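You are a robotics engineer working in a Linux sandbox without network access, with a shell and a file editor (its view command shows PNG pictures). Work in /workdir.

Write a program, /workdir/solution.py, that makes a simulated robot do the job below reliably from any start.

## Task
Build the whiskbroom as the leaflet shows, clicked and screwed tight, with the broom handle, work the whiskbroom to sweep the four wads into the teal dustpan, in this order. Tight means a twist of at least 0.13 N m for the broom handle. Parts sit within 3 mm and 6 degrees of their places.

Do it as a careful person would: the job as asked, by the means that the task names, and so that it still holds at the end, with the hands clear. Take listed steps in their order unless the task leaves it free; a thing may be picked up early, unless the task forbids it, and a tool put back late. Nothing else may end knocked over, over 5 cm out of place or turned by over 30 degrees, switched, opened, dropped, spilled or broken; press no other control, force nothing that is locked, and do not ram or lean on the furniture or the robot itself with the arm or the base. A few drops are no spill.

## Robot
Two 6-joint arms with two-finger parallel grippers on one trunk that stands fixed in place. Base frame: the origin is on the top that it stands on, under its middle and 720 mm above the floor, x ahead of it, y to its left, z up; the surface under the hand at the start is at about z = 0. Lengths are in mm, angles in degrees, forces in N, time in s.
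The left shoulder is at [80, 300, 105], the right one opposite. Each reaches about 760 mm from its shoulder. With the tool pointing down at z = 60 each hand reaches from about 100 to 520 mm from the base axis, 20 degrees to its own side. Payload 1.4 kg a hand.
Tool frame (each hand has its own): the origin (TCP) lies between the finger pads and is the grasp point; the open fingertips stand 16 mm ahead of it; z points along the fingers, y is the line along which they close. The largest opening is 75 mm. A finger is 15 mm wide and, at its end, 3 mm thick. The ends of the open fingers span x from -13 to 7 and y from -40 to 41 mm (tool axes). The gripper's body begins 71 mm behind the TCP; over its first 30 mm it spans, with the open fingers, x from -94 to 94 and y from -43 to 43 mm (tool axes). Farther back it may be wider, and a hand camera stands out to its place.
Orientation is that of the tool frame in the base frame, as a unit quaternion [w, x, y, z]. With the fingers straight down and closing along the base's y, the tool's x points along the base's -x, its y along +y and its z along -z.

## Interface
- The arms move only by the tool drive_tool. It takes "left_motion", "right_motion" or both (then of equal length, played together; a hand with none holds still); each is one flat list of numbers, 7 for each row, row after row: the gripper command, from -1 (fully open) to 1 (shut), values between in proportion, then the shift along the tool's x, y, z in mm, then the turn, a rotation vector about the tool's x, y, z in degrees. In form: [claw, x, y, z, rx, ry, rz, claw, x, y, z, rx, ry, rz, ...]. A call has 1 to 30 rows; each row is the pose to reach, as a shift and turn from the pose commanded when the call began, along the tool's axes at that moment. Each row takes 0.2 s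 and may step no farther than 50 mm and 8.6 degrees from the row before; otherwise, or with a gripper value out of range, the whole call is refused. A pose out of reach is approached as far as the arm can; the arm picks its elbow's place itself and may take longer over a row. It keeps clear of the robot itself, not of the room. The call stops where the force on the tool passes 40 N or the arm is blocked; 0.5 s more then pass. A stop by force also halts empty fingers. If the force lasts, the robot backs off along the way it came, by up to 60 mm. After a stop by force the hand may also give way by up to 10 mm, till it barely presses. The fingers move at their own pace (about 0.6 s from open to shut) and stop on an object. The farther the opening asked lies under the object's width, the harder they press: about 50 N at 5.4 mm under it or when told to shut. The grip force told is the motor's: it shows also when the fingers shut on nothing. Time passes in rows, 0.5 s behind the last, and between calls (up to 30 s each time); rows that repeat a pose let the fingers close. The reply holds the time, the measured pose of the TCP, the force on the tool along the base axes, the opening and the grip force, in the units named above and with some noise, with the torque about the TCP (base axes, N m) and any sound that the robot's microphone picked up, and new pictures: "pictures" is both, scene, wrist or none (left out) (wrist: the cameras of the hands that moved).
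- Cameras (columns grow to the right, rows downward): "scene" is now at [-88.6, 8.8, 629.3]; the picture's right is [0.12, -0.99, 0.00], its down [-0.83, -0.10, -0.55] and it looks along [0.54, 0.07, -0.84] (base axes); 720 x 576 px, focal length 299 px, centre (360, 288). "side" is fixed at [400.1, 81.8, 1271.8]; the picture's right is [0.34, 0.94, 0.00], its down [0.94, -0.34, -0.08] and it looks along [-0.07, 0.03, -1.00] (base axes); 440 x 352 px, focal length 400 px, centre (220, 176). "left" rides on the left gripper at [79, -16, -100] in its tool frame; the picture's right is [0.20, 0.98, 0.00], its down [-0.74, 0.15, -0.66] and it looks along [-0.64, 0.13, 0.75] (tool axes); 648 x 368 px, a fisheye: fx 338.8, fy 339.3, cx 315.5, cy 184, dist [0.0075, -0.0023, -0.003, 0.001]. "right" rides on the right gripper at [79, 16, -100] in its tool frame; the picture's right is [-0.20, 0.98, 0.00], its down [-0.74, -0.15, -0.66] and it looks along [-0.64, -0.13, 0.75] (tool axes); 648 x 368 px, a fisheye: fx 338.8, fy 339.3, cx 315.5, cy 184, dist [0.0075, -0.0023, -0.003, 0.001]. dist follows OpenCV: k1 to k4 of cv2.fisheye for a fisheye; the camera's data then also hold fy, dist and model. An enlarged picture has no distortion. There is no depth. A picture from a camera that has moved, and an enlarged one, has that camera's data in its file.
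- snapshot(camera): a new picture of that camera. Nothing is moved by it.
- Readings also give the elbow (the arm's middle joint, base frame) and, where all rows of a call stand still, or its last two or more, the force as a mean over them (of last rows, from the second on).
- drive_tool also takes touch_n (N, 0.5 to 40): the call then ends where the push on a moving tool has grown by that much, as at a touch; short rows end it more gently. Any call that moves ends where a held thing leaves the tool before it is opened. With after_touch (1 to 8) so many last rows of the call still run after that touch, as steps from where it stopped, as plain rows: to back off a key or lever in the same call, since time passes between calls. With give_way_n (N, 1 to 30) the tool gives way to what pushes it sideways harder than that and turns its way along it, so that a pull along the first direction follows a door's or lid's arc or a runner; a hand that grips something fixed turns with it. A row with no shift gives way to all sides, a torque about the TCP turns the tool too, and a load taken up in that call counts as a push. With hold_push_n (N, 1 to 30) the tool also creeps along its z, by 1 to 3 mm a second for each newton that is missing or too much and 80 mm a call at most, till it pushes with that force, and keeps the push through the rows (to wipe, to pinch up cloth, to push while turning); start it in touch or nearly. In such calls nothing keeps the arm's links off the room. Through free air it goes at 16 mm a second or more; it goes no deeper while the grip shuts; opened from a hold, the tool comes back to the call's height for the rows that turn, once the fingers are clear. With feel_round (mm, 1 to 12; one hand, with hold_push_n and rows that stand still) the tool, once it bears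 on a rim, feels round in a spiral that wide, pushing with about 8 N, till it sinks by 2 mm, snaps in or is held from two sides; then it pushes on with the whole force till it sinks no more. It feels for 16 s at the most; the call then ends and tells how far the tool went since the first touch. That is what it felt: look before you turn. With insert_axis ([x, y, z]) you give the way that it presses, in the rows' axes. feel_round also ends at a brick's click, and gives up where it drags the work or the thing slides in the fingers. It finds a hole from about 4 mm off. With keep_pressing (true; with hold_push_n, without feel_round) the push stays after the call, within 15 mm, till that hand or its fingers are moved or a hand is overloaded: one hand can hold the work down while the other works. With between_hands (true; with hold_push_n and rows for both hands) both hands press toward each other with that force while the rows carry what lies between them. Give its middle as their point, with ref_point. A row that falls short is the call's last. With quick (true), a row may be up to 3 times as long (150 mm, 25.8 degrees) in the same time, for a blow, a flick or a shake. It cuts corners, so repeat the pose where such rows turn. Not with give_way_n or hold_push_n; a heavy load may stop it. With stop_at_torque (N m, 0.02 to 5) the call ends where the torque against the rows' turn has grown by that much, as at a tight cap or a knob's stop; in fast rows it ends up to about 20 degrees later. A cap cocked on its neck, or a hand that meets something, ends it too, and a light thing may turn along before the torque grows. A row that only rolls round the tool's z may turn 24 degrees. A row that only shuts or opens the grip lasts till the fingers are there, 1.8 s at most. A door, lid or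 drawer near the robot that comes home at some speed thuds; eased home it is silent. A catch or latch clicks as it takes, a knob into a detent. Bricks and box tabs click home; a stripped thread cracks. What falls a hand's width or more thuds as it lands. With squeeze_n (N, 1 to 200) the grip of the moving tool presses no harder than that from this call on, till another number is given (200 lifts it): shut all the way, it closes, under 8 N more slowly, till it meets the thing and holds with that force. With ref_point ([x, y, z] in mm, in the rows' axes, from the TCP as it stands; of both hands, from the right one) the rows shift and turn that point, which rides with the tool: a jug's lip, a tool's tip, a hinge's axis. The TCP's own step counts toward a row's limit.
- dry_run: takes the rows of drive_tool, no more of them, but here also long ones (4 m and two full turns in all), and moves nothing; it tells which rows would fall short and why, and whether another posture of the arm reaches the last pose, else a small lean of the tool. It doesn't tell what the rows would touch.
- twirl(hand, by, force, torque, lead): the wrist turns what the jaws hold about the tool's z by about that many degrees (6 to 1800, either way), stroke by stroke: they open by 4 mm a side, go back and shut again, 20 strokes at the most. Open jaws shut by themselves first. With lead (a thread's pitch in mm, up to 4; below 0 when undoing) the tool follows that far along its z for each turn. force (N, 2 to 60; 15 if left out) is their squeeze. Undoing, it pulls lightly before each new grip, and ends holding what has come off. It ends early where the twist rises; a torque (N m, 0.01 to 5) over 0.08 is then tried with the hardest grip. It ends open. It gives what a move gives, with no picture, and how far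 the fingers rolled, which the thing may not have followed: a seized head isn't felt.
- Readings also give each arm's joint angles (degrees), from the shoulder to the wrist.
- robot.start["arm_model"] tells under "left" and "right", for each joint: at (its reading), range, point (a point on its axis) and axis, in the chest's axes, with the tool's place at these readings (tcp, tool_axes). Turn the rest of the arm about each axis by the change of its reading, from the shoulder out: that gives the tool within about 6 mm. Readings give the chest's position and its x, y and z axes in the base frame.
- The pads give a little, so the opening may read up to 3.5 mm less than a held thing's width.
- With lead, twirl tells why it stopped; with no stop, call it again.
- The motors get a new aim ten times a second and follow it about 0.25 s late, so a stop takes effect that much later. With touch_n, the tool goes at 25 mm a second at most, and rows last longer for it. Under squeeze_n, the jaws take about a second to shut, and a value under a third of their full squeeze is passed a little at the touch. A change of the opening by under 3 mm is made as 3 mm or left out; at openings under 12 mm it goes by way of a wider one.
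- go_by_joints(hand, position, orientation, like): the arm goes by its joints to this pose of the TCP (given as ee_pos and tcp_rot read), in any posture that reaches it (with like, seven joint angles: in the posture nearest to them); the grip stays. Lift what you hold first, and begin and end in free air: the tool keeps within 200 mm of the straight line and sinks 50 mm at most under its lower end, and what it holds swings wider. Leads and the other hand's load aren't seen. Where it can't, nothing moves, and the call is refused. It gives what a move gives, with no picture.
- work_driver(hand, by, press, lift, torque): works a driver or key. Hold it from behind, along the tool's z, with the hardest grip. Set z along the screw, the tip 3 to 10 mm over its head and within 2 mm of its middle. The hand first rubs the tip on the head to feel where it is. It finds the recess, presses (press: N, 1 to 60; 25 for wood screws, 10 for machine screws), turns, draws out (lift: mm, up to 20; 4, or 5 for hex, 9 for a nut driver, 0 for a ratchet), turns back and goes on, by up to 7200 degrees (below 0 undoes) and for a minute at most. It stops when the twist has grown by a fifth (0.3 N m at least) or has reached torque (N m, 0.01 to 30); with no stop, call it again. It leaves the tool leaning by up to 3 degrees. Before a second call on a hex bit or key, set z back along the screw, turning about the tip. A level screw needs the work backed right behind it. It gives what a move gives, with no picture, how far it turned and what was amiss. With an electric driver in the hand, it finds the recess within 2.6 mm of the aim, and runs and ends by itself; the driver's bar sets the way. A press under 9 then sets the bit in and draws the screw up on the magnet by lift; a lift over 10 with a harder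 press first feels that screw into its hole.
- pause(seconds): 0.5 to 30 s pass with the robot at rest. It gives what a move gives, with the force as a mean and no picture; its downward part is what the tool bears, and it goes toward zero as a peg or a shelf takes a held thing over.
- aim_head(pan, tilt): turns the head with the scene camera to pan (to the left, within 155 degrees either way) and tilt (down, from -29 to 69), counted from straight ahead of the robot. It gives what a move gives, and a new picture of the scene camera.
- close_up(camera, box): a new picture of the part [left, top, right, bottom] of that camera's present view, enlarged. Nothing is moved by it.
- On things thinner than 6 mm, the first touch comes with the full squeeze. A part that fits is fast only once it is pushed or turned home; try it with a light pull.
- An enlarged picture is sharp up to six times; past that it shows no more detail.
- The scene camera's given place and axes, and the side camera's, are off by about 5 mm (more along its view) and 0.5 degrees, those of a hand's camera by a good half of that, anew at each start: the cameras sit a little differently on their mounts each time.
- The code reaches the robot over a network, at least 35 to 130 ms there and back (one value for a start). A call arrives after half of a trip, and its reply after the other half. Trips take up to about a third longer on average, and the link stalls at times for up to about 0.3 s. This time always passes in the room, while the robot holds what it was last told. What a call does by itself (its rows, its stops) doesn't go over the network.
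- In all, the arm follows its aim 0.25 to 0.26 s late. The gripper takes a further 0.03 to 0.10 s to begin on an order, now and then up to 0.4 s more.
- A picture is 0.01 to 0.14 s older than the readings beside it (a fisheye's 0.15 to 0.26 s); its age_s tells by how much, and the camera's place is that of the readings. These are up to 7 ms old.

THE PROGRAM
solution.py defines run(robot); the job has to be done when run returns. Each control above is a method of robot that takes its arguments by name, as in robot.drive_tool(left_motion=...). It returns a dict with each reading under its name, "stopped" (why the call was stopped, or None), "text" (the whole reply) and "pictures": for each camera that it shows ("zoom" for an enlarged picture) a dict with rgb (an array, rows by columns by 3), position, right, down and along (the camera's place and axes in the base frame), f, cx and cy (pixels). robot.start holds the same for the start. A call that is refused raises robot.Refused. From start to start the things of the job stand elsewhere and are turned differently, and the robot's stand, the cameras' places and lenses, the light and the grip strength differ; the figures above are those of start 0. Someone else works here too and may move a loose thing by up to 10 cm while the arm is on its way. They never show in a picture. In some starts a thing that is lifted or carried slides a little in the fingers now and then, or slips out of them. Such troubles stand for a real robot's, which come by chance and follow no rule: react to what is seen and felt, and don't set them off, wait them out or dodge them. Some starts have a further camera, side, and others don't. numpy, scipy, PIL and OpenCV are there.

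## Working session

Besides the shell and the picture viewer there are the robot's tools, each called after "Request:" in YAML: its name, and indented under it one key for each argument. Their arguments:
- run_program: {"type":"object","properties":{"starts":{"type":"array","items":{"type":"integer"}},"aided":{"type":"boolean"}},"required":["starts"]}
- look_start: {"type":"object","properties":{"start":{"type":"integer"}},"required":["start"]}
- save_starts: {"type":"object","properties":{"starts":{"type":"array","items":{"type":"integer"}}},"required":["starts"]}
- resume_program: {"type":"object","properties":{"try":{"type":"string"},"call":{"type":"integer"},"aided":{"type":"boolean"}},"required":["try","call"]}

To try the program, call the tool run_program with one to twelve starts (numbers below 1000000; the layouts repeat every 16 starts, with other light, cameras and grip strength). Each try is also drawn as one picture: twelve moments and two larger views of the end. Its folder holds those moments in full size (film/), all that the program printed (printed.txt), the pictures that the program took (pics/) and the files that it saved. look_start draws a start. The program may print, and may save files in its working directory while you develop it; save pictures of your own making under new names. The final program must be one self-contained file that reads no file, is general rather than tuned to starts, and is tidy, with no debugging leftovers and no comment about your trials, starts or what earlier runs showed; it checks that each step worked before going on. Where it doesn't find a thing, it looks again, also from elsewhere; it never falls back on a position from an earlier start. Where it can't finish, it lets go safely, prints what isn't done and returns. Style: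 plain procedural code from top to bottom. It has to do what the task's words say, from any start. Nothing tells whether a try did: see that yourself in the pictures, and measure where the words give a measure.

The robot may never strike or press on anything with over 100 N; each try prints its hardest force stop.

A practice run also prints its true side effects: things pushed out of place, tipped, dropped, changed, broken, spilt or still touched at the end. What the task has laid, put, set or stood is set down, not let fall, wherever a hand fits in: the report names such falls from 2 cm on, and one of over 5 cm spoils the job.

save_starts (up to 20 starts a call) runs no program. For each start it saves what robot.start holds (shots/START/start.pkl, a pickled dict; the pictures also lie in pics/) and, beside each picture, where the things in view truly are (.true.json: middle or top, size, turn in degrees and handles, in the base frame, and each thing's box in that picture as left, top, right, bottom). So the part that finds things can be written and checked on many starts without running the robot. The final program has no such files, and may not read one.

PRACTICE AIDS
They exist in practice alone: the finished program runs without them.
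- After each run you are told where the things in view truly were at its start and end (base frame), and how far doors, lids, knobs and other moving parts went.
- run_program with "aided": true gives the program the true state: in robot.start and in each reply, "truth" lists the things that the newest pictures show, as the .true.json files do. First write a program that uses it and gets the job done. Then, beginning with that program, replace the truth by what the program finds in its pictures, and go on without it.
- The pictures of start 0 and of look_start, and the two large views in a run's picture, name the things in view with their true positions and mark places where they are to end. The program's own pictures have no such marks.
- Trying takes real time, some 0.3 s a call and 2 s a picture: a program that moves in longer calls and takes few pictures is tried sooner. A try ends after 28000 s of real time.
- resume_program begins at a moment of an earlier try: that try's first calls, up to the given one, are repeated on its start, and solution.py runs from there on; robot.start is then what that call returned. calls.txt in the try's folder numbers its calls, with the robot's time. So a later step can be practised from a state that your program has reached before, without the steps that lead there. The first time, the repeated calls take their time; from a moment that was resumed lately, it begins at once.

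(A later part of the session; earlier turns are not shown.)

```bash
cd /workdir; cat src/80_sweep.py src/90_run.py; cat dev/hook.py dev/e10.py
```

```text
# ---------------------------------------------------------------- sweeping
# Strokes are planned from above in the dustpan's frame, with places as complex numbers.

SWEEPING_PLACE = np.array([10, 480, 12.0])
SWEEPING_SIGHTS = {"left": ((0.35, 0, -1), (0.7, -0.5, -1), (0.5, 0.6, -1), (0.1, -0.3, -1), (0, 0.4, -1), (0.9, 0, -1)),
                   "right": ((0.2, 0.8, -1), (0.7, 0.9, -1), (-0.2, 0.8, -1), (0.3, 0.5, -1))}
WAD_RADIUS = 16
TOUCHING = 6 + WAD_RADIUS
DEEPEST = 56
TIP_HEIGHT = 4


def find_wad(name, views):
    """Note where the pictures show a wad; tells whether they do."""
    colour = PARTS[name]["colours"][0]
    world["things"].pop(name, None)
    grid = np.moveaxis(np.mgrid[-340:340:4, -260:320:4], 0, -1) + SWEEPING_PLACE[:2]
    points = np.c_[grid.reshape(-1, 2), ground_level(grid).ravel() + 15]
    some = np.flatnonzero(sum(likeness(view, colour, points) > 0 for view in views))
    votes = np.zeros(len(points))
    votes[some] = sum(evidence(view, name, colour, points[some]) for view in views) if len(some) else 0
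    votes = cv2.GaussianBlur(votes.clip(0).reshape(grid.shape[:2]), (0, 0), 2).ravel()
    if votes.max() < 0.4:
        return False
    near = (np.linalg.norm(points - points[votes.argmax()], axis=1) < 20) & (votes > 0.7 * votes.max())
    put_part(name, shift(np.average(points[near], axis=0, weights=votes[near]) - (0, 0, 15)))
    return True


def find_dustpan(views):
    if "dustpan" in world["things"]:
        pose = world["things"].pop("dustpan")["pose"]
        pose, share = refit("dustpan", views, pose)
        if share > 0.3 and colour_match("dustpan", views, pose) > 0.7:
            put_part("dustpan", pose)
            return True
    find_parts(["dustpan"], views, SWEEPING_PLACE + (60, 0, 0), 280)
    return "dustpan" in world["things"]


def survey_wads(hand):
    """Look at the sweeping place from one side after another; tells whether the dustpan and all wads were found."""
    sights = [pose_of(name)[:3, 3] + 15 * UP for name in WADS if name in world["things"]]
    if "dustpan" in world["things"]:
        sights += list(carry(pose_of("dustpan"), [(x, y, 15) for x in (20, 70, LIP) for y in (-70, 0, 70)]))
    middle = np.mean(sights + [SWEEPING_PLACE] * 5, 0)
    put_thing("dustpan's space", [block((-220, 330), (320, 720), (0, 80))])
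    views, found = [], False
    for toward in SWEEPING_SIGHTS[hand]:
        try:
            if views or not arms[hand]["watching"]:
                go_to_look(hand, middle, 260, 350, toward, slack=15, but=["dustpan", *WADS], sights=sights)
        except Trouble as trouble:
            print(trouble)
            continue
        views.append(study_from_here(hand, middle, 260))
        found = (hand == "right" or len(views) > 1) and all([find_dustpan(views)] + [find_wad(name, views) for name in WADS])
        if found:
            break
    del world["things"]["dustpan's space"]
    arms[hand]["watching"] = found and hand == "right"
    return found


def flat(points):
    return points[..., 0] + 1j * points[..., 1]


def wad_places():
    return flat(carry(inverse(pose_of("dustpan")), [pose_of(name)[:3, 3] for name in WADS]))


def work_left(places):
    """For each wad 0 if it is in the dustpan, else 1 and more the farther it is from the way in."""
    x, y = places.real, np.abs(places.imag)
    outside = (y > PAN_INSIDE - 15) & (x > CREST) | (y > PAN_INSIDE) | (x < 0)
    way = 1 + (y - 35).clip(0) / 80 + (x - 250).clip(0) / 200 + outside * (LIP + 45 - x).clip(0) / 50
    return np.where(~outside & (x < CREST - 12), 0, way)


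def random_strokes(places, count, chance):
    """Strokes that begin behind a wad; most end in the dustpan. Gives the bristles' middles and headings."""
    wad = chance.choice(places[work_left(places) > 0], count)
    home = chance.random(count) < 0.6
    gate = np.minimum(wad.real + 20, LIP + chance.uniform(5, 90, count)) + 1j * chance.normal(0, 14, count)
    first = np.where(home, np.angle(wad - gate + 40) + np.pi + chance.normal(0, 0.3, count), chance.uniform(0, 2 * np.pi, count))
    start = wad - np.exp(1j * first) * (chance.uniform(38, 60, count) + 1j * chance.uniform(-55, 55, count))
    way = chance.uniform(50, 200, count) * np.exp(1j * (first + chance.normal(0, 0.25, count)))
    middle = np.where(home, gate, start + way / 2)
    end = np.where(home, DEEPEST + 6, start + way)
    last = np.where(home, np.pi, first + chance.normal(0, 0.3, count))
    share = np.where(home, chance.uniform(0.5, 1, count), 0.5)
    spread = np.array([np.interp(np.linspace(0, 2, 33), (0, 1, 2), row) for row in np.eye(3)])
    return (np.c_[start, middle, end] @ spread, np.c_[first, first + share * (last - first), last] @ spread)


def push_wads(middles, headings, places):
    """The work that is likely to be left after each stroke; it is infinite if a wad would be landed on or jammed."""
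    wads = np.tile(places, (len(middles), 1))
    doubt, lost = np.full(wads.shape, 5.0), np.zeros(wads.shape, bool)
    turns = np.exp(1j * headings)[..., None]
    was = (wads - middles[:, :1]) / turns[:, 0]
    bad = (np.abs(was.real) < TOUCHING + 10) & (np.abs(was.imag) < BRISTLE_REACH + WAD_RADIUS + 8)
    for i in range(1, middles.shape[1]):
        now = (wads - middles[:, i, None]) / turns[:, i]
        touched = (now.real < TOUCHING) & (was.real > 0) & (np.abs(now.imag) < BRISTLE_REACH + WAD_RADIUS) & ~lost
        doubt += touched * (0.4 * np.abs(now.imag - was.imag) + 0.05 * (TOUCHING - now.real))
        lost |= touched & (np.abs(now.imag) + doubt > BRISTLE_REACH) & (work_left(wads) > 0)
        was = np.where(touched & ~lost, TOUCHING + 0.5j * (now.imag + was.imag), now)
        wads = middles[:, i, None] + was * turns[:, i]
        x, y = wads.real, np.abs(wads.imag)
        within = (x > 0) & (y < PAN_INSIDE - (WAD_RADIUS + doubt / 2) * (x > CREST))
        bad |= touched & ~within & (np.abs(x - LIP / 2 + 10) < LIP / 2 + 15) & (y < PAN_INSIDE + WAD_RADIUS + doubt / 2)
    left = (work_left(wads) + 0.3 * lost + 0.004 * doubt).sum(1)
    return np.where(bad.any(1), np.inf, left), wads


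def broom_poses(middles, headings):
    """The poses of the broom along strokes: upright, with its tips just over the table, the mat or the ramp."""
    pan = pose_of("dustpan")
    places = middles[..., None] + np.exp(1j * headings)[..., None] * (8 + 1j * np.linspace(-1, 1, 5) * (BRISTLE_REACH + 6))
    ramp = np.interp(places.real, (CREST, LIP, LIP + 25), (9.6, 2.5, 0)) * (np.abs(places.imag) < 100) * (places.real > 0)
    ground = ground_level(carry(pan, np.stack([places.real, places.imag, 0 * ramp], -1)))
    poses = np.tile(np.eye(4), middles.shape + (1, 1))
    poses[..., :3, 3] = np.stack([middles.real, middles.imag, np.maximum(ramp, ground).max(-1) + TIP_HEIGHT], -1)
    poses[..., :2, :2] = np.stack([np.stack([np.cos(headings), -np.sin(headings)], -1),
                                   np.stack([np.sin(headings), np.cos(headings)], -1)], -2)
    return pan @ poses


def plan_stroke(grip):
    """The broom's poses along the stroke that does most, for the tool at grip on the broom; None if none helps."""
    places = wad_places()
    chance = np.random.default_rng(world["searches"])
    middles, headings = random_strokes(places, 12000, chance)
    left, ends = push_wads(middles, headings, places)
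    hopeful = np.flatnonzero(left < work_left(places).sum())
    poses = broom_poses(middles[hopeful], headings[hopeful])
    ends = carry(pose_of("dustpan"), np.stack([ends.real, ends.imag, 0 * ends.real + 6], -1))[hopeful]
    room = gaps(all_solids(WADS + ["table", "dustpan"]), ends.reshape(-1, 3)).reshape(-1, len(WADS))
    crowded = ((room < WAD_RADIUS + 5) & (np.abs(flat(ends) - flat(np.array([pose_of(name)[:3, 3] for name in WADS]))) > 1)).any(1)
    reach = np.array([joint_room(rough_joints("left", poses @ twin @ grip)).min(1) for twin in world["grips"]["broom"]["twins"]])
    costs = left[hopeful] + 0.4 / reach.max(0).clip(0.1, 15) + poses[..., 2, 3].mean(1) / 30
    costs[crowded | (reach.max(0) < 3) | (poses[..., 2, 3].max(1) > 15)] = np.inf
    clearance = clearance_test("left", WADS + ["table", "mat"])
    for i in np.argsort(costs)[:150]:
        stroke = poses[i] @ world["grips"]["broom"]["twins"][reach[:, i].argmax()]
        tried = [stroke[-1], *stroke[::2], shift(0, 0, 45) @ stroke[0], shift(0, 0, 45) @ stroke[-1]]
        joints = (joints_for("left", pose @ grip) for pose in tried)
        if costs[i] < np.inf and all(step is not None and clearance(step) > 4.5 for step in joints):
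            return stroke
    return None


def sweep_once(stroke):
    """Come down behind the wads, push them along a stroke and lift the broom off them."""
    travel("left", joints_along("left", [tool_for("left", shift(0, 0, 45) @ stroke[0])])[0])
    rest("left")
    check_hold("left", [take_picture("left", carry(held_pose("left"), (0, 0, 120)), 110)])
    glide("left", tool_for("left", stroke[0]), 7)
    tools = [tool_for("left", pose) for pose in stroke]
    follow("left", [pose for a, b in zip(tools, tools[1:]) for pose in poses_between(a, b, 9)] + tools[-1:] * 2)
    back = 8 * unit(stroke[-4][:3, 3] - stroke[-1][:3, 3]) * (1, 1, 0)
    follow("left", poses_between(tools[-1], shift(back + 8 * UP) @ tools[-1], 6)
           + poses_between(shift(back + 8 * UP) @ tools[-1], shift(0, 0, 45) @ tools[-1], 10))


def stand_back():
    """Hold the broom beside the sweeping place, out of the right camera's sight."""
    clearance = clearance_test("left")
    for x, y in ((-170, 590), (-120, 640), (-60, 660)):
        for yaw in (50, 230, 25, 205, 75, 255):
            joints = joints_for("left", tool_for("left", shift(x, y, 70) @ turn_z(yaw)), 5)
            if joints is not None and clearance(joints) > world["margin"]:
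                return travel("left", joints)
    raise Trouble("no place was found to hold the broom aside")


def move_dustpan():
    """Set the dustpan down beyond the wads that are still out, with its mouth toward them."""
    wads = np.array([pose_of(name)[:3, 3] for name, left in zip(WADS, work_left(wad_places())) if left])
    others = all_solids(["dustpan", "table"] + [name for name, left in zip(WADS, work_left(wad_places())) if not left])
    points = skin(PAN, 15)
    for toward in (0, 15, -15, 30, -30, 45, 60):
        along = carry(turn_z(-toward), wads)
        for gap, aside in ((55, 0), (55, 30), (55, -30), (55, 60), (90, 0), (90, 50), (90, 100)):
            pose = turn_z(toward) @ shift(along[:, 0].max() + gap + LIP, along[:, 1].mean() + aside, 0) @ turn_z(180)
            if gaps(others, carry(pose, points)).min() > 10 and can_move("left", "dustpan", station(pose)):
                return set_down("left", fetch("left", "dustpan", station(pose)))
    raise Trouble("no place was found for the dustpan")


def take_broom():
    """Take the broom by its handle so that the hand can work it all over the sweeping place."""
    middle = shift(*SWEEPING_PLACE[:2], 70)
    ends = [middle @ shift(x, 0, 0) @ turn_z(yaw) @ inverse(middle) for x, yaw in ((-150, 15), (100, -15), (100, 40))]
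    fetch("left", "broom", station(middle, *ends))


def faces_wads():
    """Whether the wads that are still out lie before the dustpan's mouth."""
    places = wad_places()
    return abs(np.angle(places[work_left(places) > 0].mean() - CREST, deg=True)) < 55


def sweep_with_broom():
    """Sweep stroke by stroke while the right camera watches, until no stroke is left that would help."""
    for _ in range(10):
        stroke = plan_stroke(inverse(arms["left"]["held"][1]))
        if stroke is None:
            park("right")
            stroke = plan_stroke(inverse(arms["left"]["held"][1]))
        world["stuck"] = stroke is None
        if stroke is None:
            return
        sweep_once(stroke)
        stand_back()
        if not survey_wads("right") or not work_left(wad_places()).any():
            return


def sweep_wads():
    """Sweep until a look with the empty hand shows all wads in the dustpan."""
    for _ in range(6):
        park("right")
        if "held" in arms["left"]:
            put_aside("left")
        if "broom" not in world["things"]:
            search("broom")
            park("right")
        set_jaws("left", 75)
        if not survey_wads("left"):
            raise Trouble("the dustpan and the four wads were not all found")
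        if not work_left(wad_places()).any():
            return
        if world.pop("stuck", False) or not faces_wads():
            move_dustpan()
        else:
            take_broom()
            sweep_with_broom()
    raise Trouble("not all wads went into the dustpan")


# ---------------------------------------------------------------- the job


def get_clear(hand):
    """After a trouble, note what has slipped from the fingers and take the hand out of tight places."""
    arm = arms[hand]
    rest(hand)
    arm["watching"] = False
    if "held" in arm:
        name, pose = held(hand)
        if opening(hand) < arm["gripped"] - 4:
            note_release(hand, pose)
            del world["things"][name]
            world["put on"] = None
        elif name == world["put on"]:
            release(hand, pose)
        elif length(pose[:2, 3]) < 90:
            clear = sum(JOINTS[name][:2]) + 24 if name in JOINTS else 115
            glide(hand, shift(0, 0, max(0, clear - pose[2, 3])) @ tool_now(hand), 4)
    elif arm["claw"] > 0.9 and opening(hand) > 3:
        set_jaws(hand, opening(hand) + 20)
        glide(hand, tool_now(hand) @ shift(0, 0, -35), 6)
    if clearance_test(hand)(read_joints(hand)) < 3 and "held" not in arm:
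        glide(hand, backed(tool_now(hand)), 6)


def persist(step, *arguments):
    """Try a step again after troubles; a part that gives trouble twice in one grip is put down and taken anew."""
    for attempt in range(7):
        try:
            for hand in SIDE if attempt else ():
                get_clear(hand)
                if "held" in arms[hand]:
                    arms[hand]["troubles"] += 1
                    if arms[hand]["troubles"] > 1:
                        put_aside(hand)
            return step(*arguments)
        except Trouble as trouble:
            print(trouble)
    raise Trouble("giving up after seven attempts")


def withdraw():
    """Put down whatever is still held and park both arms."""
    for hand in SIDE:
        for _ in range(2):
            try:
                get_clear(hand)
                if "held" in arms[hand]:
                    put_aside(hand)
                park(hand)
                break
            except Trouble as trouble:
                print(trouble)


def finish_broom():
    """From here on the built parts count as one thing that stands in the jig."""
    for name in world["built"]:
        del world["things"][name]
    put_part("broom", BROOM_IN_JIG)
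    world["in holder"].add("broom")
    world["built"], world["put on"] = [], None


def get_ready():
    """Calibrate both arms on the kit and find the loose parts."""
    rise()
    persist(find_kit, "left")
    persist(park, "left")
    persist(find_kit, "right")
    persist(find_loose_parts)
    for name in LOOSE:
        if name not in world["things"]:
            persist(search, name)


def run(robot):
    begin(robot)
    undone = ["fitting the " + name for name in ORDER] + ["sweeping"]
    try:
        get_ready()
        for name in ORDER:
            persist(add_part, name)
            undone.pop(0)
        finish_broom()
        persist(sweep_wads)
        undone.pop(0)
    except Trouble as trouble:
        print(trouble)
    withdraw()
    print("Not done: " + ", ".join(undone) if undone else "The broom is built and all four wads are in the dustpan.")
import pickle, time, traceback
_LOG=open('log.txt','w',buffering=1); VIEWS=[]; NCALL=[0]; TRUTH={}; SEEN=set(); FORCES=[]
np.set_printoptions(precision=2,suppress=True,linewidth=170)
import builtins; _print=builtins.print
def log(*a): _print(f"[{NCALL[0]} t={world['reading']['t']:.0f} cpu={time.process_time():.0f}]",*a,file=_LOG)
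_take=take_picture
def take_picture(*a,**k):
    v=_take(*a,**k); VIEWS.append(v); v['n']=NCALL[0]; v['things']={k:t['pose'] for k,t in world['things'].items()}; v['calibration']=arms[v['hand']]['calibration'].copy(); return v
_call=call
def call(control,**k):
    NCALL[0]+=1
    r=_call(control,**k)
    for t in r.get('truth') or []: TRUTH[t['name']+(str(round(t['centre'][0]/60))+str(round(t['centre'][1]/30)) if 'tuft' in t['name'] else '')]=t
    for key in r:
        if key not in SEEN and not SEEN.add(key) and key not in world['robot'].start and 'times; it has' not in key and 'joints allow' not in key and 'mean force' not in key and key not in('truth',): log('KEY',key,str(r[key])[:300])
    for line in r.get('text','').split('\n'):
        if control!='close_up' and not line.startswith(('t:','left_','right_','chest','head','left ','right ','heard','stop')) and line.strip() and line[:25] not in SEEN:
            log('TEXT',line[:200])
            if 'sound' not in line and 'click' not in line: SEEN.add(line[:25])
    if control=='drive_tool':
        for h in SIDE:
            if h+'_motion' in k: FORCES.append((h,NCALL[0],arms[h]['aim'].copy(),k[h+'_motion'][-7:],read_joints(h),r[h+'_force'],r[h+'_moment'],r.get('stopped')))
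    if r.get('heard'): log('HEARD',r['heard'])
    if r.get('stopped'): log('STOP',r['stopped'][:110],[read_joints(h).round() for h in SIDE if h+'_motion' in k])
    return r
def dump():
    out=[{**{k:x for k,x in v.items() if k not in('log','rgb','tones','warmth')},'jpg':cv2.imencode('.jpg',v['rgb'],[1,97,cv2.IMWRITE_JPEG_SAMPLING_FACTOR,cv2.IMWRITE_JPEG_SAMPLING_FACTOR_444])[1]} for v in VIEWS]
    pickle.dump({'views':out,'forces':FORCES,'truth':TRUTH,'last':{k:v for k,v in world['reading'].items() if k!='pictures'},'arms':arms,'world':{k:v for k,v in world.items() if k not in('robot','reading','grips','survey')},'start':{k:v for k,v in world['robot'].start.items() if k!='pictures'}},open('data.pkl','wb'))
DONE=[]
def checkpoint(name):
    DONE.append(name); call('pause',seconds=0.5)
    pickle.dump((NCALL[0],DONE,arms,{k:v for k,v in world.items() if k not in('robot','reading','grips','survey')},TRUTH),open(f'ck_{name.replace(" ","")}.pkl','wb')); log('CHECKPOINT',name)
def todo(name): return name not in DONE
def run(robot):
    if RESUME:
        import base64,zlib
        NCALL[0],done,a,w,t=pickle.loads(zlib.decompress(base64.b64decode(RESUME))); DONE.extend(done); arms.update(a); world.update(w); TRUTH.update(t)
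        for h in SIDE: arms[h].setdefault('troubles',0); arms[h].setdefault('lag',np.zeros(6)); arms[h].setdefault('pull',np.zeros(6))
        world.setdefault('put on',None); world.setdefault('last seen',{}); world.setdefault('searches',0); world.setdefault('in holder',set())
        world.update(heard='',robot=robot,reading=robot.start,grips=all_grips())
    try: experiment(robot)
    except Exception: log(traceback.format_exc()); _print('ERROR')
    dump()
def true_at(name):
    b=TRUTH['bristle bar']; return carry(inverse(shift(*b['centre'][:2],0)@turn_z(b['yaw']+90)),TRUTH[name]['centre'])

def traced(f,show=lambda r:r):
    def g(*a,**k):
        r=f(*a,**k); log(f.__name__,*[x for x in a if isinstance(x,str)],show(r)); return r
    g.__name__=f.__name__
    return g
def tf(T): return 'h%.0f l%.0f %s'%(heading(T[:3,2]),angle_between(T[:3,2],-UP),'lo' if T[2,0]<0 else 'hi')
plan_move=traced(plan_move,lambda r:(tf(r[0]),r[1],r[2][:3,3].round(),r[3]))
best_pose=traced(best_pose,lambda r:(r[0][:3,3].round(1),'tilt',round(angle_between(r[0][:3,2],UP)),'yaw',round(heading(r[0][:3,0])),round(r[1],2)))
_ch=check_hold
def check_hold(hand,views):
    a=held_pose(hand); r=_ch(hand,views)
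    for v in views: v['held']=held(hand)
    log('check_hold',change_between(a,held_pose(hand)).round(1),'at',held_pose(hand)[:3,3].round(1),'share %.2f'%r,[round(float(v.get('share',-1)),2) for v in views]); return r
_st=settle
def settle(hand,start,goal,point,within,**k):
    n=NCALL[0]; r=_st(hand,start,goal,point,within,**k); log('settle',NCALL[0]-n,(carry(tool_now(hand),point)-carry(goal,point)).round(1),change_between(goal,tool_now(hand))[3:].round(1)); return r
take=traced(take,lambda r:[opening(h) for h in SIDE])
def F(h): return np.array(world['reading'][h+'_force'])
def M(h): return np.array(world['reading'][h+'_moment'])
def text(): return world['reading']['text']

def tr(name):
    t=TRUTH[name]; return true_at(name).round(1),'yaw',t['yaw']-TRUTH['bristle bar']['yaw'],'tilt',t['tilt'],'bar',TRUTH['bristle bar']['centre'],TRUTH['bristle bar']['tilt']

def print(*a): log('PRINT',*a)
FULL={'shoulder':'broom shoulder','sleeve':'grip sleeve','collar':'broom collar','cap':'hanging cap','handle':'broom handle'}
height_seen=traced(height_seen,lambda r:(r if r is None else round(r,1),M('right')[2]))
search=traced(search,lambda r:'')
set_down=traced(set_down,lambda r:'')
BAR0=[None]
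def true_at(name):
    if BAR0[0] is None:
        b=TRUTH.setdefault('bar0',TRUTH['bristle bar']); BAR0[0]=shift(*b['centre'][:2],0)@turn_z(b['yaw']+90)
    return carry(inverse(BAR0[0]),TRUTH[name]['centre'])
def show_wads(r):
    out=[]
    for n in WADS+['dustpan']:
        k='teal dustpan' if n=='dustpan' else n.replace('amber','orange').replace(' ',' tissue ')
        if k in TRUTH and n in world['things']: out.append((true_at(k)-pose_of(n)[:3,3])[:2].round())
    return r,out,(wad_places().round(),work_left(wad_places()),pose_of('dustpan')[:2,3].round(),round(heading(pose_of('dustpan')[:3,0]))) if r else ''
survey_wads=traced(survey_wads,show_wads)
plan_stroke=traced(plan_stroke,lambda S:S if S is None else [(p[:3,3].round(),round(heading(p[:3,0]))) for p in S[::16]])
move_dustpan=traced(move_dustpan); put_aside=traced(put_aside); get_clear=traced(get_clear); push=traced(push)
_tb=take_broom
def take_broom():
    _tb(); checkpoint('broom')
def experiment(robot):
    try:
        if todo('ready'):
            begin(robot); get_ready(); checkpoint('ready')
        if 'bristle bar' in TRUTH: true_at('bristle bar')
        for name in ORDER:
            if todo(name):
                persist(add_part,name)
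                if name in FULL and FULL[name] in TRUTH: log('TRUTH',name,tr(FULL[name]))
                checkpoint(name)
        if world['built']: finish_broom()
        persist(sweep_wads); log('ALL DONE')
    except Trouble as trouble:
        log('GAVE UP',trouble)
    withdraw()
```

```bash
cd /workdir; ls dev; cat dev/lib.py dev/draw.py dev/ck.py dev/p8.py dev/ed.py
```

```text
base.py
ck.py
design.py
draw.py
e1.py
e10.py
e11.py
e12.py
e2.py
e3.py
e4.py
e5.py
e6.py
e7.py
e8.py
e9.py
ed.py
exp1.py
fake.py
fit.py
hook.py
kin.py
lay.py
lib.py
mv.py
names.py
o1.py
o2.py
o3.py
ov.py
ov2.py
p1.py
p10.py
p11.py
p2.py
p3.py
p4.py
p5.py
p6.py
p7.py
p8.py
p9.py
poses0.pkl
poses1.pkl
poses2.pkl
ready.py
sv.py
sz.py
t1.py
t10.py
t11.py
t12.py
t13.py
t14.py
t15.py
t16.py
t17.py
t2.py
t20.py
t21.py
t22.py
t23.py
t24.py
t25.py
t26.py
t27.py
t3.py
t30.py
t31.py
t32.py
t33.py
t34.py
t4.py
t5.py
t6.py
t7.py
t8.py
t9.py
top.py
viz.py
import sys,pickle,glob,json,time,os
import numpy as np
np.set_printoptions(precision=2,suppress=True,linewidth=170)
for _f in sorted(glob.glob('/workdir/src/*.py')): exec(compile(open(_f).read(),_f,'exec'))
exec(open('/workdir/dev/draw.py').read())
def sheet(ims,n,name,scale=1):
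    ims=[cv2.resize(i,None,fx=scale,fy=scale,interpolation=cv2.INTER_AREA) if scale!=1 else i for i in ims]
    H=max(i.shape[0] for i in ims);W=max(i.shape[1] for i in ims)
    out=np.zeros((H*((len(ims)+n-1)//n),W*n,3),'u1')
    for k,i in enumerate(ims):
        if i.ndim==2:i=np.dstack([i]*3)
        out[k//n*H:k//n*H+i.shape[0],k%n*W:k%n*W+i.shape[1]]=i
    cv2.imwrite('/workdir/v/'+name+'.png',out[...,::-1])
def draw_lines(im,view,lines,col=(255,0,255)):
    for a,b in lines:
        z=carry(inverse(view['camera']),np.array([a,b]))[:,2]
        if z.min()<5: continue
        p=np.clip((project(view,np.array([a,b]))-0.5)*16,-1e6,1e6).astype(int)
        cv2.line(im,tuple(map(int,p[0])),tuple(map(int,p[1])),col,1,cv2.LINE_AA,4)
    return im
def ortho(view,origin,u,v,half,s=4,grid=10,gain=1.0):
    """picture resampled on the plane origin+a*u+b*v; a to the right, b up"""
    hu,hv=half if hasattr(half,'__len__') else (half,half)
    A,B=np.meshgrid(np.arange(-hu,hu,1/s),np.arange(hv,-hv,-1/s))
    P=np.asarray(origin,float)+A[...,None]*np.asarray(u,float)+B[...,None]*np.asarray(v,float)
    px=(project(view,P)-0.5).astype('f4')
    im=cv2.remap(view['rgb'],px[...,0],px[...,1],cv2.INTER_CUBIC)
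    if gain!=1: im=(255*(im/255.)**(1/gain)).astype('u1')
    if grid:
        for a in np.arange(-(hu//grid)*grid,hu,grid):
            for b in np.arange(-(hv//grid)*grid,hv,grid):
                cv2.circle(im,(int(round((a+hu)*s)),int(round((hv-b)*s))),2 if a==0 and b==0 else 1,(255,0,0) if a==0 or b==0 else (0,255,0),-1)
    return im
def revive(v):
    v['log']=np.log(cv2.GaussianBlur(v['rgb'].astype(np.float32),(0,0),0.8)+20); return v
def load(run):
    d=pickle.load(open(glob.glob(f'/workdir/runs/{run}*/data.pkl')[0] if not run.startswith('/') else run,'rb'))
    for v in d['views']: v['rgb']=cv2.imdecode(v.pop('jpg'),1)
    arms.clear(); arms.update(d['arms']); world.clear(); world.update(d['world']); world['reading']=d['start']
    class R: start=d['start']
    world['robot']=R
    return d['views']
def draw_part(im,view,name,pose,col=(255,0,255)):
    L=visible_lines(name,pose,view['camera'][:3,3]); own=placed_planes(PARTS[name]['shape'],pose)
    return draw_lines(im,view,L[~hidden(own,view['camera'][:3,3],L.mean(1))],col)
def around(view,im,p,r,size=216):
    c=project(view,np.asarray(p,float)); h=r*view['f']/length(p-view['camera'][:3,3])
    s=size/2/h; return cv2.warpAffine(im,np.array([[s,0,size/2-s*c[0]],[0,s,size/2-s*c[1]]]),(size,size),flags=cv2.INTER_AREA)
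exec(open('/workdir/dev/lib.py').read())
from scipy.spatial.transform import Rotation as Rot
def set_joints(h,j,w=40):
    T=links(h,j)[-1]; world['reading'].update({h+'_ee_pos':T[:3,3],h+'_tcp_rot':Rot.from_matrix(T[:3,:3]).as_quat()[[3,0,1,2]],h+'_width':w}); arms[h]['aim']=np.array(j,float)
def load_ck(run,name):
    n,done,a,w,t=pickle.load(open(glob.glob(f'/workdir/runs/{run}*/ck_{name}.pkl')[0],'rb'))
    arms.clear(); arms.update(a); world.clear(); world.update(w); world['reading']={'t':0}
    for h in SIDE: set_joints(h,arms[h]['aim'])
    if 'GRIPS_' not in globals(): globals()['GRIPS_']=all_grips()
    world['grips']=GRIPS_
    return t
def tf(T): return 'h%.0f l%.0f %s'%(heading(T[:3,2]),angle_between(T[:3,2],-UP),'lo' if T[2,0]<0 else 'hi')
exec(open('dev/ck.py').read())
LAY=pickle.load(open('v/lay.pkl','rb'))
def set_layout(s):
    load_ck('027_start100','cap'); T=LAY[s]; b=T['bristle bar']; K=inverse(shift(*b['centre'][:2],0)@turn_z(wrap(b['yaw']+90,180)))
    for h in SIDE:
        c=arms[h]['calibration']; c[:6]=change_between(np.eye(4),K); c[OFFSET]=0; set_joints(h,PARKED[h])
    put_room('left')
    for k in ("dustpan's space","leaflet's space",'leaflet',*world['built']): world['things'].pop(k,0)
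    t=T['teal dustpan']; put_part('dustpan',K@shift(*t['centre'][:2],0)@turn_z(t['yaw']))
    o=np.array(T['orange tissue wad']['centre'])
    for n,d in zip(WADS,((0,0,0),(-85,-5,0),(-5,75,0),(-90,75,0))):
        k=n.replace('amber','orange').replace(' ',' tissue '); c=T[k]['centre'] if k in T else o+d
        put_part(n,K@shift(*c[:2],0))
    return K
def hold_broom(h0,L):
    G=leaning((0,0,170),h0,L)@shift(0,0,-6); arms['left']['held']='broom',inverse(G); arms['left']['load']=balls(carry(inverse(G),skin(BROOM,9)),0); set_joints('left',PARKED['left'],20); return G
def simulate(G):
    out=''
    for k in range(8):
        w=wad_places()
        if work_left(w).sum()==0: return out+' DONE'
        t=time.time(); S=plan_stroke(G)
        if S is None: return out+' NONE %s'%w.round()
        R=inverse(pose_of('dustpan'))@S; m=flat(R[:,:3,3]); h=np.unwrap(np.angle(flat(R[:,:3,0])))
        if ((m[1]-m[0])/np.exp(1j*h[0])).real<0: h+=np.pi
        _,e=push_wads(m[None],h[None],w)
        for n,p in zip(WADS,e[0]): put_part(n,pose_of('dustpan')@shift(p.real,p.imag,0))
        out+=' [%d in, %.1fs]'%((work_left(e[0])==0).sum(),time.time()-t)
    return out+' MANY'
if __name__=='__main__':
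  for h0,L in ((20,66),(5,66)):
    for s in range(16):
        set_layout(s); G=hold_broom(h0,L); print(h0,s,'jig room',round(min(joint_room(rough_joints('left',shift(0,0,z)@BROOM_IN_JIG@G)) for z in (0,100))),simulate(G))
def edit(p,*pairs):
    p='/workdir/src/'+p; s=open(p).read()
    for a,b in zip(pairs[::2],pairs[1::2]):
        assert a in s,(p,a); s=s.replace(a,b)
    open(p,'w').write(s)
def between(p,a,b,new):
    p='/workdir/src/'+p; s=open(p).read(); i=s.index(a); j=s.index(b,i) if b else len(s); open(p,'w').write(s[:i]+new+s[j:])
```

```bash
cd /workdir; cat dev/sv.py dev/sz.py dev/o1.py; ls runs/033_start122; sed -n 605,630p runs/033_start122/calls.txt | cut -c1-220
```

```text
# sv RUN first-call last-call [scale] [cols] [raw]: views with overlays
exec(open('dev/lib.py').read())
V=load(sys.argv[1]); a,b=int(sys.argv[2]),int(sys.argv[3]); ims=[]
for v in V:
    if a<=v['n']<=b and (v['f']>480 or 'wide' in sys.argv):
        im=v['rgb'].copy()
        if 'raw' not in sys.argv:
            for n,p in v['things'].items():
                if n in PARTS: draw_part(im,v,n,p,(0,255,0))
            if 'held' in v: draw_part(im,v,*v['held'])
        cv2.putText(im,f"{v['n']} {v['hand']} {v.get('tag','')}",(5,25),0,.8,(255,255,0),2); ims.append(im)
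sheet(ims,int(sys.argv[5]) if len(sys.argv)>5 else 3,'a',float(sys.argv[4]) if len(sys.argv)>4 else .6); print(len(ims))
# sz RUN x,y,z radius n1,n2,... [size] [cols]: zoomed views raw+overlay
exec(open('dev/lib.py').read())
V=load(sys.argv[1]); p=np.array(eval(sys.argv[2]),float); r=float(sys.argv[3]); ns=eval('['+sys.argv[4]+']'); S=int(sys.argv[5]) if len(sys.argv)>5 else 300; ims=[]
for v in V:
    if v['n'] in ns:
        im=v['rgb'].copy(); k=S/2/(r*v['f']/length(p-v['camera'][:3,3])); c=project(v,p)
        a=cv2.warpAffine(im,np.array([[k,0,S/2-k*(c[0]-.5)-.5],[0,k,S/2-k*(c[1]-.5)-.5]]),(S,S),flags=cv2.INTER_CUBIC)
        w=dict(v,f=v['f']*k,centre=(v['centre']-c)*k+S/2); b=a.copy()
        for n,q in v['things'].items():
            if n in PARTS: draw_part(b,w,n,q,(0,255,0))
        if 'held' in v: draw_part(b,w,*v['held'])
        cv2.putText(a,f"{v['n']} {v['hand']}",(5,20),0,.6,(255,255,0),2); ims+=[a]+([] if 'raw' in sys.argv else [b])
sheet(ims,int(sys.argv[6]) if len(sys.argv)>6 else 4,'a')
exec(open('dev/p8.py').read().split("if __name__")[0])
# slot order
for run in ():
    load_ck(run,'ready'); 
    for h in SIDE: set_joints(h,PARKED[h])
    out=[]
    for name in ORDER[:6]:
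        t=time.time()
        try:
            tool,w,pose,at=plan_move('left',name,station(pose_of(name),shift(0,0,45)),seat_station(name))
            out.append(f"{name} {tf(tool)} w{w} {at} {time.time()-t:.1f}s")
        except Trouble as e: out.append(str(e))
        put_part(name,shift(0,SLOTS[SLOT_OF[name]],16.7))
    print(run,out,flush=True)
# dustpan
for s in ():
    set_layout(s); print(s,pose_of('dustpan')[:3,3],heading(pose_of('dustpan')[:3,0]),faces_wads(),flush=True)
    def fetch(hand,name,goal):
        tool,w,pose,at=plan_move(hand,name,station(pose_of(name),shift(0,0,45)),goal); print('  ',tf(tool),at,pose[:3,3],heading(pose[:3,0])); 
        return goal['pose']
    def set_down(hand,pose): put_part('dustpan',pose)
    t=time.time()
    try: move_dustpan()
    except Trouble as e: print(e)
    print('  ',time.time()-t,faces_wads(),simulate(hold_broom(-5,63)),flush=True)
# lay broom
for s in range(16):
    set_layout(s); [world['things'].pop(w) for w in WADS]; hold_broom(*[(-5,63),(15,69),(30,57)][s%3]); arms['left']['taken from']=[]
    def set_down(hand,pose): print('lay',pose[:3,3].round(),round(heading(pose[:3,2])),tf(tool_for(hand,pose)))
    try: put_aside('left')
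    except Trouble as e: print(e,len(spare_stations('broom')))
calls.txt
ck_broom.pkl
ck_cap.pkl
ck_collar.pkl
ck_handle.pkl
ck_ready.pkl
ck_shoulder.pkl
ck_sleeve.pkl
ck_tuft1.pkl
ck_tuft2.pkl
ck_tuft3.pkl
ck_tuft4.pkl
ck_tuft5.pkl
ck_tuft6.pkl
data.pkl
film
film.png
log.txt
pics
printed.txt
solution.py
605 1067.1 s drive_tool
606 1068.8 s drive_tool
607 1070.9 s drive_tool
608 1072.1 s pause
609 1076.0 s drive_tool
610 1077.5 s drive_tool
611 1077.8 s close_up
612 1078.2 s close_up
613 1082.5 s drive_tool
614 1083.8 s pause
615 1084.1 s close_up
616 1084.5 s close_up
617 1088.0 s drive_tool
618 1089.3 s pause
619 1089.6 s close_up
620 1089.9 s close_up
621 1093.8 s drive_tool
622 1099.5 s drive_tool
623 1100.8 s pause
624 1101.1 s close_up
625 1102.8 s pause
626 1104.1 s pause
627 1105.3 s drive_tool
628 1112.2 s drive_tool
629 1113.5 s pause
630 1113.8 s close_up
```

```bash
cd /workdir; ./lg 033_start122 1000 200 | head -150; cat runs/033_start122/printed.txt | tail -20
```

```text
[50 t=93] best_pose collar (([-80.3, -398.2, 14.5]), 'tilt', 88, 'yaw', -37, (0.46))
[50 t=93] best_pose collar (([-21.9, -380.7, 0. ]), 'tilt', 0, 'yaw', 122, (0.74))
[50 t=93] best_pose collar (([-21.9, -380.6, 0. ]), 'tilt', 0, 'yaw', 166, (0.74))
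[50 t=93] best_pose collar (([-22. , -380.6, 0. ]), 'tilt', 0, 'yaw', 136, (0.74))
[50 t=93] best_pose cap (([-74.6, -405.3, 0. ]), 'tilt', 0, 'yaw', -171, (0.68))
[50 t=93] best_pose cap (([-20.6, -380.2, 1.4]), 'tilt', 6, 'yaw', 10, (0.54))
[50 t=93] best_pose cap (([-21.7, -381. , 2.5]), 'tilt', 9, 'yaw', -113, (0.54))
[50 t=93] best_pose cap (([-20.1, -380.3, 0. ]), 'tilt', 0, 'yaw', -133, (0.52))
[50 t=93] best_pose shoulder (([137.3, -264.2, 10.1]), 'tilt', 41, 'yaw', 178, (0.43))
[50 t=93] best_pose shoulder (([127.4, -269.6, 18.6]), 'tilt', 43, 'yaw', -179, (0.34))
[50 t=93] best_pose shoulder (([137. , -268.7, -10.7]), 'tilt', 28, 'yaw', -174, (0.2))
[50 t=93] best_pose shoulder (([-122. , -191.6, 27.5]), 'tilt', 94, 'yaw', -5, (0.62))
[50 t=93] best_pose sleeve (([77.1, -263. , 12.6]), 'tilt', 88, 'yaw', -135, (0.66))
[50 t=93] best_pose sleeve (([77.1, -262.8, 12.6]), 'tilt', 89, 'yaw', 172, (0.66))
[51 t=120] CHECKPOINT ready
[52 t=122] plan_move left tuft 1 ('h0 l39 lo', (24.4), ([0., 13., 35.]), True)
[52 t=122] plan_move left tuft 1 ('h0 l39 lo', (24.4), ([0., 13., 35.]), True)
[59 t=132] settle 2 [-0.7 -0.8 -0.9] [-0.1 0.3 -0.3]
[60 t=133] take left tuft 1 [23.5, 74.9]
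[69 t=146] check_hold [1.8 0.2 -0.6 0.1 -0.1 -0.3] at [2.4 12.4 125.9] share 0.49 [0.59, 0.92]
[74 t=156] settle 4 [-0.4 -0.4 1. ] [-0. -0.1 0. ]
[76 t=156] check_hold [0.8 0.2 -0.3 0.2 0. 1.2] at [-0. 13. 117.8] share 0.69 [0.73, 0.87]
[79 t=159] check_hold [1.1 0. -0.3 -0.1 -0.6 -0.1] at [0.8 12.7 93.6] share 0.60 [0.65, 0.9]
[87 t=172] settle 2 [0.2 -1.1 0.8] [-0.4 -0.1 -0.2]
[88 t=175] HEARD snap
[88 t=175] push left True
[90 t=178] CHECKPOINT tuft 1
[90 t=178] plan_move left tuft 4 ('h0 l39 lo', (24.4), ([0., -13., 35.]), True)
[90 t=178] plan_move left tuft 4 ('h0 l39 lo', (24.4), ([0., -13., 35.]), True)
[97 t=188] settle 2 [0.3 -0.1 0.3] [0. 0.1 -0. ]
[98 t=188] take left tuft 4 [23.5, 74.9]
[103 t=198] check_hold [1. -0.5 -0. -0.4 0.2 0.7] at [3.7 -13.8 128.3] share 0.61 [0.77, 0.83]
[108 t=208] settle 4 [-1.2 -0.9 -1.7] [0.1 0. -0.3]
[110 t=208] check_hold [-0.1 0.6 -0.1 0.4 -0. 0.4] at [-1.2 -12.9 114.2] share 0.66 [0.58, 0.79]
[113 t=211] check_hold [0.2 0. -0.2 -0. 0.1 0.1] at [0.2 -13.3 93.6] share 0.64 [0.69, 0.85]
[121 t=224] settle 2 [-0.1 -1.1 -0.4] [-0.2 0. -0.1]
[122 t=227] HEARD snap
[122 t=227] push left True
[124 t=230] CHECKPOINT tuft 4
[124 t=230] plan_move left tuft 2 ('h0 l30 lo', (24.4), ([0., 38., 35.]), True)
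[124 t=230] plan_move left tuft 2 ('h0 l30 lo', (24.4), ([0., 38., 35.]), True)
[131 t=240] settle 2 [0.2 0.5 1.3] [-0. 0. 0.2]
[132 t=241] take left tuft 2 [23.5, 74.9]
[137 t=248] check_hold [0.8 -0.3 -0.4 -0.3 -0. 1.1] at [1.1 37.3 125.6] share 0.75 [0.66, 0.85]
[142 t=258] settle 4 [0.3 -0.2 0. ] [-0.1 0.1 -0.1]
[144 t=258] check_hold [0.2 0. -0.4 0.1 0.1 0.2] at [0.4 39.1 116.5] share 0.73 [0.68, 0.76]
[147 t=261] check_hold [-0. -0.1 0.7 -0.2 -0.8 -0.2] at [0.9 38.1 94.5] share 0.62 [0.75, 0.72]
[155 t=274] settle 2 [0.6 -0.6 -0.2] [0. -0.1 0.2]
[156 t=277] HEARD snap
[156 t=277] push left True
[158 t=280] CHECKPOINT tuft 2
[158 t=280] plan_move left tuft 5 ('h0 l42 lo', (24.4), ([-0., -38., 35.]), True)
[158 t=280] plan_move left tuft 5 ('h0 l42 lo', (24.4), ([-0., -38., 35.]), True)
[166 t=292] settle 3 [0.3 -0.4 0.3] [-0.1 -0. -0.1]
[167 t=292] take left tuft 5 [23.5, 74.9]
[172 t=300] check_hold [-1.2 -0.1 0.7 0. 0.3 -0.2] at [-0.4 -42.4 128.2] share 0.61 [0.68, 0.85]
[176 t=308] settle 3 [0.1 -0.3 0.1] [-0. -0.1 0. ]
[178 t=308] check_hold [0. 0.1 -0.1 0.1 0.2 0.3] at [-0.9 -38.3 116.1] share 0.61 [0.72, 0.83]
[181 t=311] check_hold [-1.7 0.1 -0.5 -0. 0.9 0.6] at [-0.7 -38. 101.1] share 0.53 [0.77, 0.89]
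[186 t=322] settle 4 [0.1 0.4 -1.4] [0.1 0.1 -0. ]
[188 t=322] check_hold [0.7 0. 0.4 0.1 -0.3 0.7] at [-0.1 -38. 114.4] share 0.59 [0.76, 0.89]
[191 t=326] check_hold [2.8 -0.1 -0.8 -0.2 -0.8 -0.1] at [4.1 -36.8 101. ] share 0.58 [0.74, 0.8]
[196 t=337] settle 4 [0.5 -1.7 3.5] [-0.4 -0.2 0. ]
[198 t=337] check_hold [-1.4 -0.1 0.8 0. 0.2 -0.7] at [-1.6 -40.2 120.1] share 0.63 [0.71, 0.85]
[202 t=346] settle 4 [0.1 -1. 2. ] [-0.1 -0.3 -0. ]
[204 t=346] check_hold [0.4 0.1 -0.3 0.2 -0. 0.1] at [-0.5 -38.5 116.9] share 0.65 [0.66, 0.82]
[207 t=350] check_hold [1.7 0.1 -0.6 -0.1 -0.3 0.1] at [4.1 -38.9 100.8] share 0.68 [0.65, 0.84]
[212 t=361] settle 4 [-0. -0.4 0.3] [-0.2 -0.1 -0.2]
[214 t=361] check_hold [0.7 0.1 0.1 0.2 -0.3 0.6] at [-0.1 -38.2 116.6] share 0.73 [0.7, 0.86]
[217 t=364] check_hold [-0.2 -0. -0.4 -0.2 0.4 0.2] at [-1.2 -38.9 93.3] share 0.68 [0.72, 0.9]
[224 t=376] settle 1 [-1. 0.4 -0.3] [0.1 0.1 -0.1]
[225 t=379] HEARD snap
[225 t=379] push left True
[227 t=381] CHECKPOINT tuft 5
[227 t=381] plan_move left tuft 6 ('h0 l42 lo', (24.4), ([-0., -64., 35.]), True)
[227 t=381] plan_move left tuft 6 ('h0 l42 lo', (24.4), ([-0., -64., 35.]), True)
[236 t=394] settle 3 [-0.4 0.5 -0.6] [-0.1 -0. 0.1]
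[237 t=395] take left tuft 6 [23.5, 74.9]
[242 t=402] check_hold [-0.3 -0.4 0.9 -0.3 -0.1 1. ] at [1.1 -66.9 127.2] share 0.73 [0.62, 0.89]
[247 t=412] settle 4 [0.2 0.1 0. ] [0.1 0.2 0.1]
[249 t=412] check_hold [0.5 0. -0.1 -0. -0. 0.4] at [0.7 -62.9 116.7] share 0.71 [0.72, 0.86]
[252 t=416] check_hold [0.3 0.1 -0.3 -0. 0.2 0.1] at [0.4 -64.2 94.8] share 0.67 [0.66, 0.87]
[260 t=429] settle 2 [0.5 -1.6 0.1] [-0.2 -0.1 -0.2]
[261 t=432] HEARD snap
[261 t=432] push left True
[263 t=434] CHECKPOINT tuft 6
[263 t=434] plan_move left tuft 3 ('h0 l27 lo', (24.4), ([-0., 64., 35.]), True)
[263 t=434] plan_move left tuft 3 ('h0 l27 lo', (24.4), ([-0., 64., 35.]), True)
[270 t=445] settle 2 [-0.5 0.6 0.6] [-0.1 0.2 0.2]
[271 t=446] take left tuft 3 [23.5, 74.9]
[277 t=454] check_hold [-1.2 1.4 0.4 0.7 0.1 1.3] at [-1.4 65.1 124.2] share 0.75 [0.71, 0.69]
[281 t=462] settle 3 [-0.4 -0.2 0.2] [0.1 0.1 -0.1]
[283 t=462] check_hold [0.2 -1. -0.1 -0.5 0.1 0.1] at [-0.3 63. 117. ] share 0.80 [0.74, 0.69]
[286 t=465] check_hold [0.6 0.1 -0.5 -0. 0.1 -0.5] at [-0.2 63.7 99.6] share 0.62 [0.72, 0.63]
[291 t=476] settle 4 [0.2 -0.1 -1.1] [0. 0.1 -0. ]
[293 t=476] check_hold [-0.6 -0.1 0.5 -0. -0.2 0.4] at [-1.5 63.6 115.6] share 0.68 [0.75, 0.68]
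[297 t=486] settle 4 [0.5 0.5 -0.1] [-0.1 0. 0.1]
[299 t=486] check_hold [-0.1 -0. 0.1 -0. -0. 0.1] at [0.6 64.4 116.9] share 0.75 [0.69, 0.68]
[302 t=489] check_hold [0.1 0.1 -0.2 -0. -0.1 -0.1] at [0.2 63.9 93.7] share 0.72 [0.72, 0.74]
[310 t=502] settle 2 [-0.7 0.3 -0.1] [-0.1 0. 0.1]
[311 t=505] HEARD snap
[311 t=505] push left True
[313 t=507] CHECKPOINT tuft 3
[314 t=511] plan_move right shoulder ('h-7 l31 hi', np.int64(10), ([-0., -0., 101.]), True)
[323 t=522] best_pose shoulder (([-122.1, -191.8, 27.7]), 'tilt', 94, 'yaw', -6, (0.75))
[323 t=522] plan_move right shoulder ('h-7 l31 hi', np.int64(10), ([-0., 0., 101.]), True)
[330 t=537] settle 2 [-0. 0.3 -0.6] [-0.2 0.3 0.1]
[331 t=538] take right shoulder [0.0, 8.2]
[342 t=562] check_hold [1.4 0.1 -0.6 0.2 0.1 0.1] at [2.8 -0.5 125.5] share 0.68 [0.66, 0.68]
[347 t=572] settle 4 [-0.7 0.4 0.4] [0.2 0.2 -0. ]
[349 t=572] check_hold [-0.2 0.3 -0.2 0.1 0.1 -0. ] at [-0.3 -0.2 116.6] share 0.68 [0.8, 0.77]
[354 t=583] plan_move right shoulder ('h90 l42 lo', np.int64(30), ([-0., 0., 103.]), True)
[361 t=594] settle 2 [0.5 -0.1 -0.5] [-0. -0.1 -0.1]
[362 t=595] take right shoulder [0.0, 28.3]
[363 t=598] HEARD snap
[363 t=598] push right True
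[365 t=601] TRUTH shoulder (([0., 1., 139.]), 'yaw', 180.0, 'tilt', 0, 'bar', [408.0, 57.0, 95.0], 0)
[366 t=602] CHECKPOINT shoulder
[366 t=602] plan_move right collar ('h-4 l36 lo', np.int64(29), ([0., 0., 155.]), True)
[375 t=613] best_pose collar (([-22.5, -379.7, 0. ]), 'tilt', 0, 'yaw', 137, (0.91))
[375 t=613] plan_move right collar ('h-3 l36 lo', np.int64(29), ([0., 0., 155.]), True)
[382 t=624] settle 2 [-0.1 0.5 -1.4] [-0.1 0.1 -0.1]
[383 t=625] take right collar [0.0, 27.1]
[393 t=640] check_hold [0.8 0.9 0.2 -0.6 0.3 0. ] at [3.3 1.1 189.5] share 0.86 [0.71, 0.62]
[398 t=650] settle 4 [-0.1 0.5 -0.9] [-0.1 -0. 0.1]
[400 t=650] check_hold [0.6 0.4 -0.2 -0.4 -0.2 0. ] at [0.5 0.2 177.7] share 0.92 [0.85, 0.63]
[403 t=658] push right False
[406 t=660] height_seen left collar ((154.9), (0.01))
[406 t=660] TRUTH collar (([0., 1., 161.]), 'yaw', 107.0, 'tilt', 0, 'bar', [408.0, 57.0, 95.0], 0)
[407 t=662] CHECKPOINT collar
[408 t=665] plan_move right handle ('h30 l51 lo', np.int64(21), ([0., 0., 168.]), True)
[408 t=665] plan_move right handle ('h30 l51 lo', np.int64(21), ([0., 0., 168.]), True)
[415 t=676] settle 2 [-0.3 0.6 0. ] [0.2 -0. -0.1]
[416 t=676] take right handle [0.0, 19.7]
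[425 t=691] check_hold [-0.2 0.4 -0.3 -0.1 0.2 -0. ] at [1.9 -0.6 189.7] share 0.92 [0.54, 0.71]
[429 t=699] settle 3 [0.3 0.2 -0.5] [-0.1 0. -0. ]
[431 t=699] check_hold [-0. 0. -0.1 -0.2 0. -0.1] at [0.7 0.1 178.2] share 0.94 [0.6, 0.81]
[436 t=712] height_seen right handle ((172.3), (0.03))
[441 t=724] height_seen right handle ((171.6), (0.02))
[446 t=736] height_seen right handle ((171.3), (0.0))
[451 t=748] height_seen right handle ((171.3), (0.04))
[456 t=760] height_seen right handle ((170.2), (0.07))
[461 t=773] height_seen right handle ((170.5), (0.03))
[466 t=790] height_seen right handle ((169.2), (0.0))
[471 t=803] height_seen right handle ((169.0), (0.0))
[476 t=816] height_seen right handle ((168.7), (0.04))
[481 t=829] height_seen right handle ((168.3), (0.02))
[486 t=842] height_seen right handle ((167.8), (0.0))
[491 t=854] height_seen right handle ((167.4), (0.02))
[496 t=868] height_seen right handle ((167.5), (-0.02))
```

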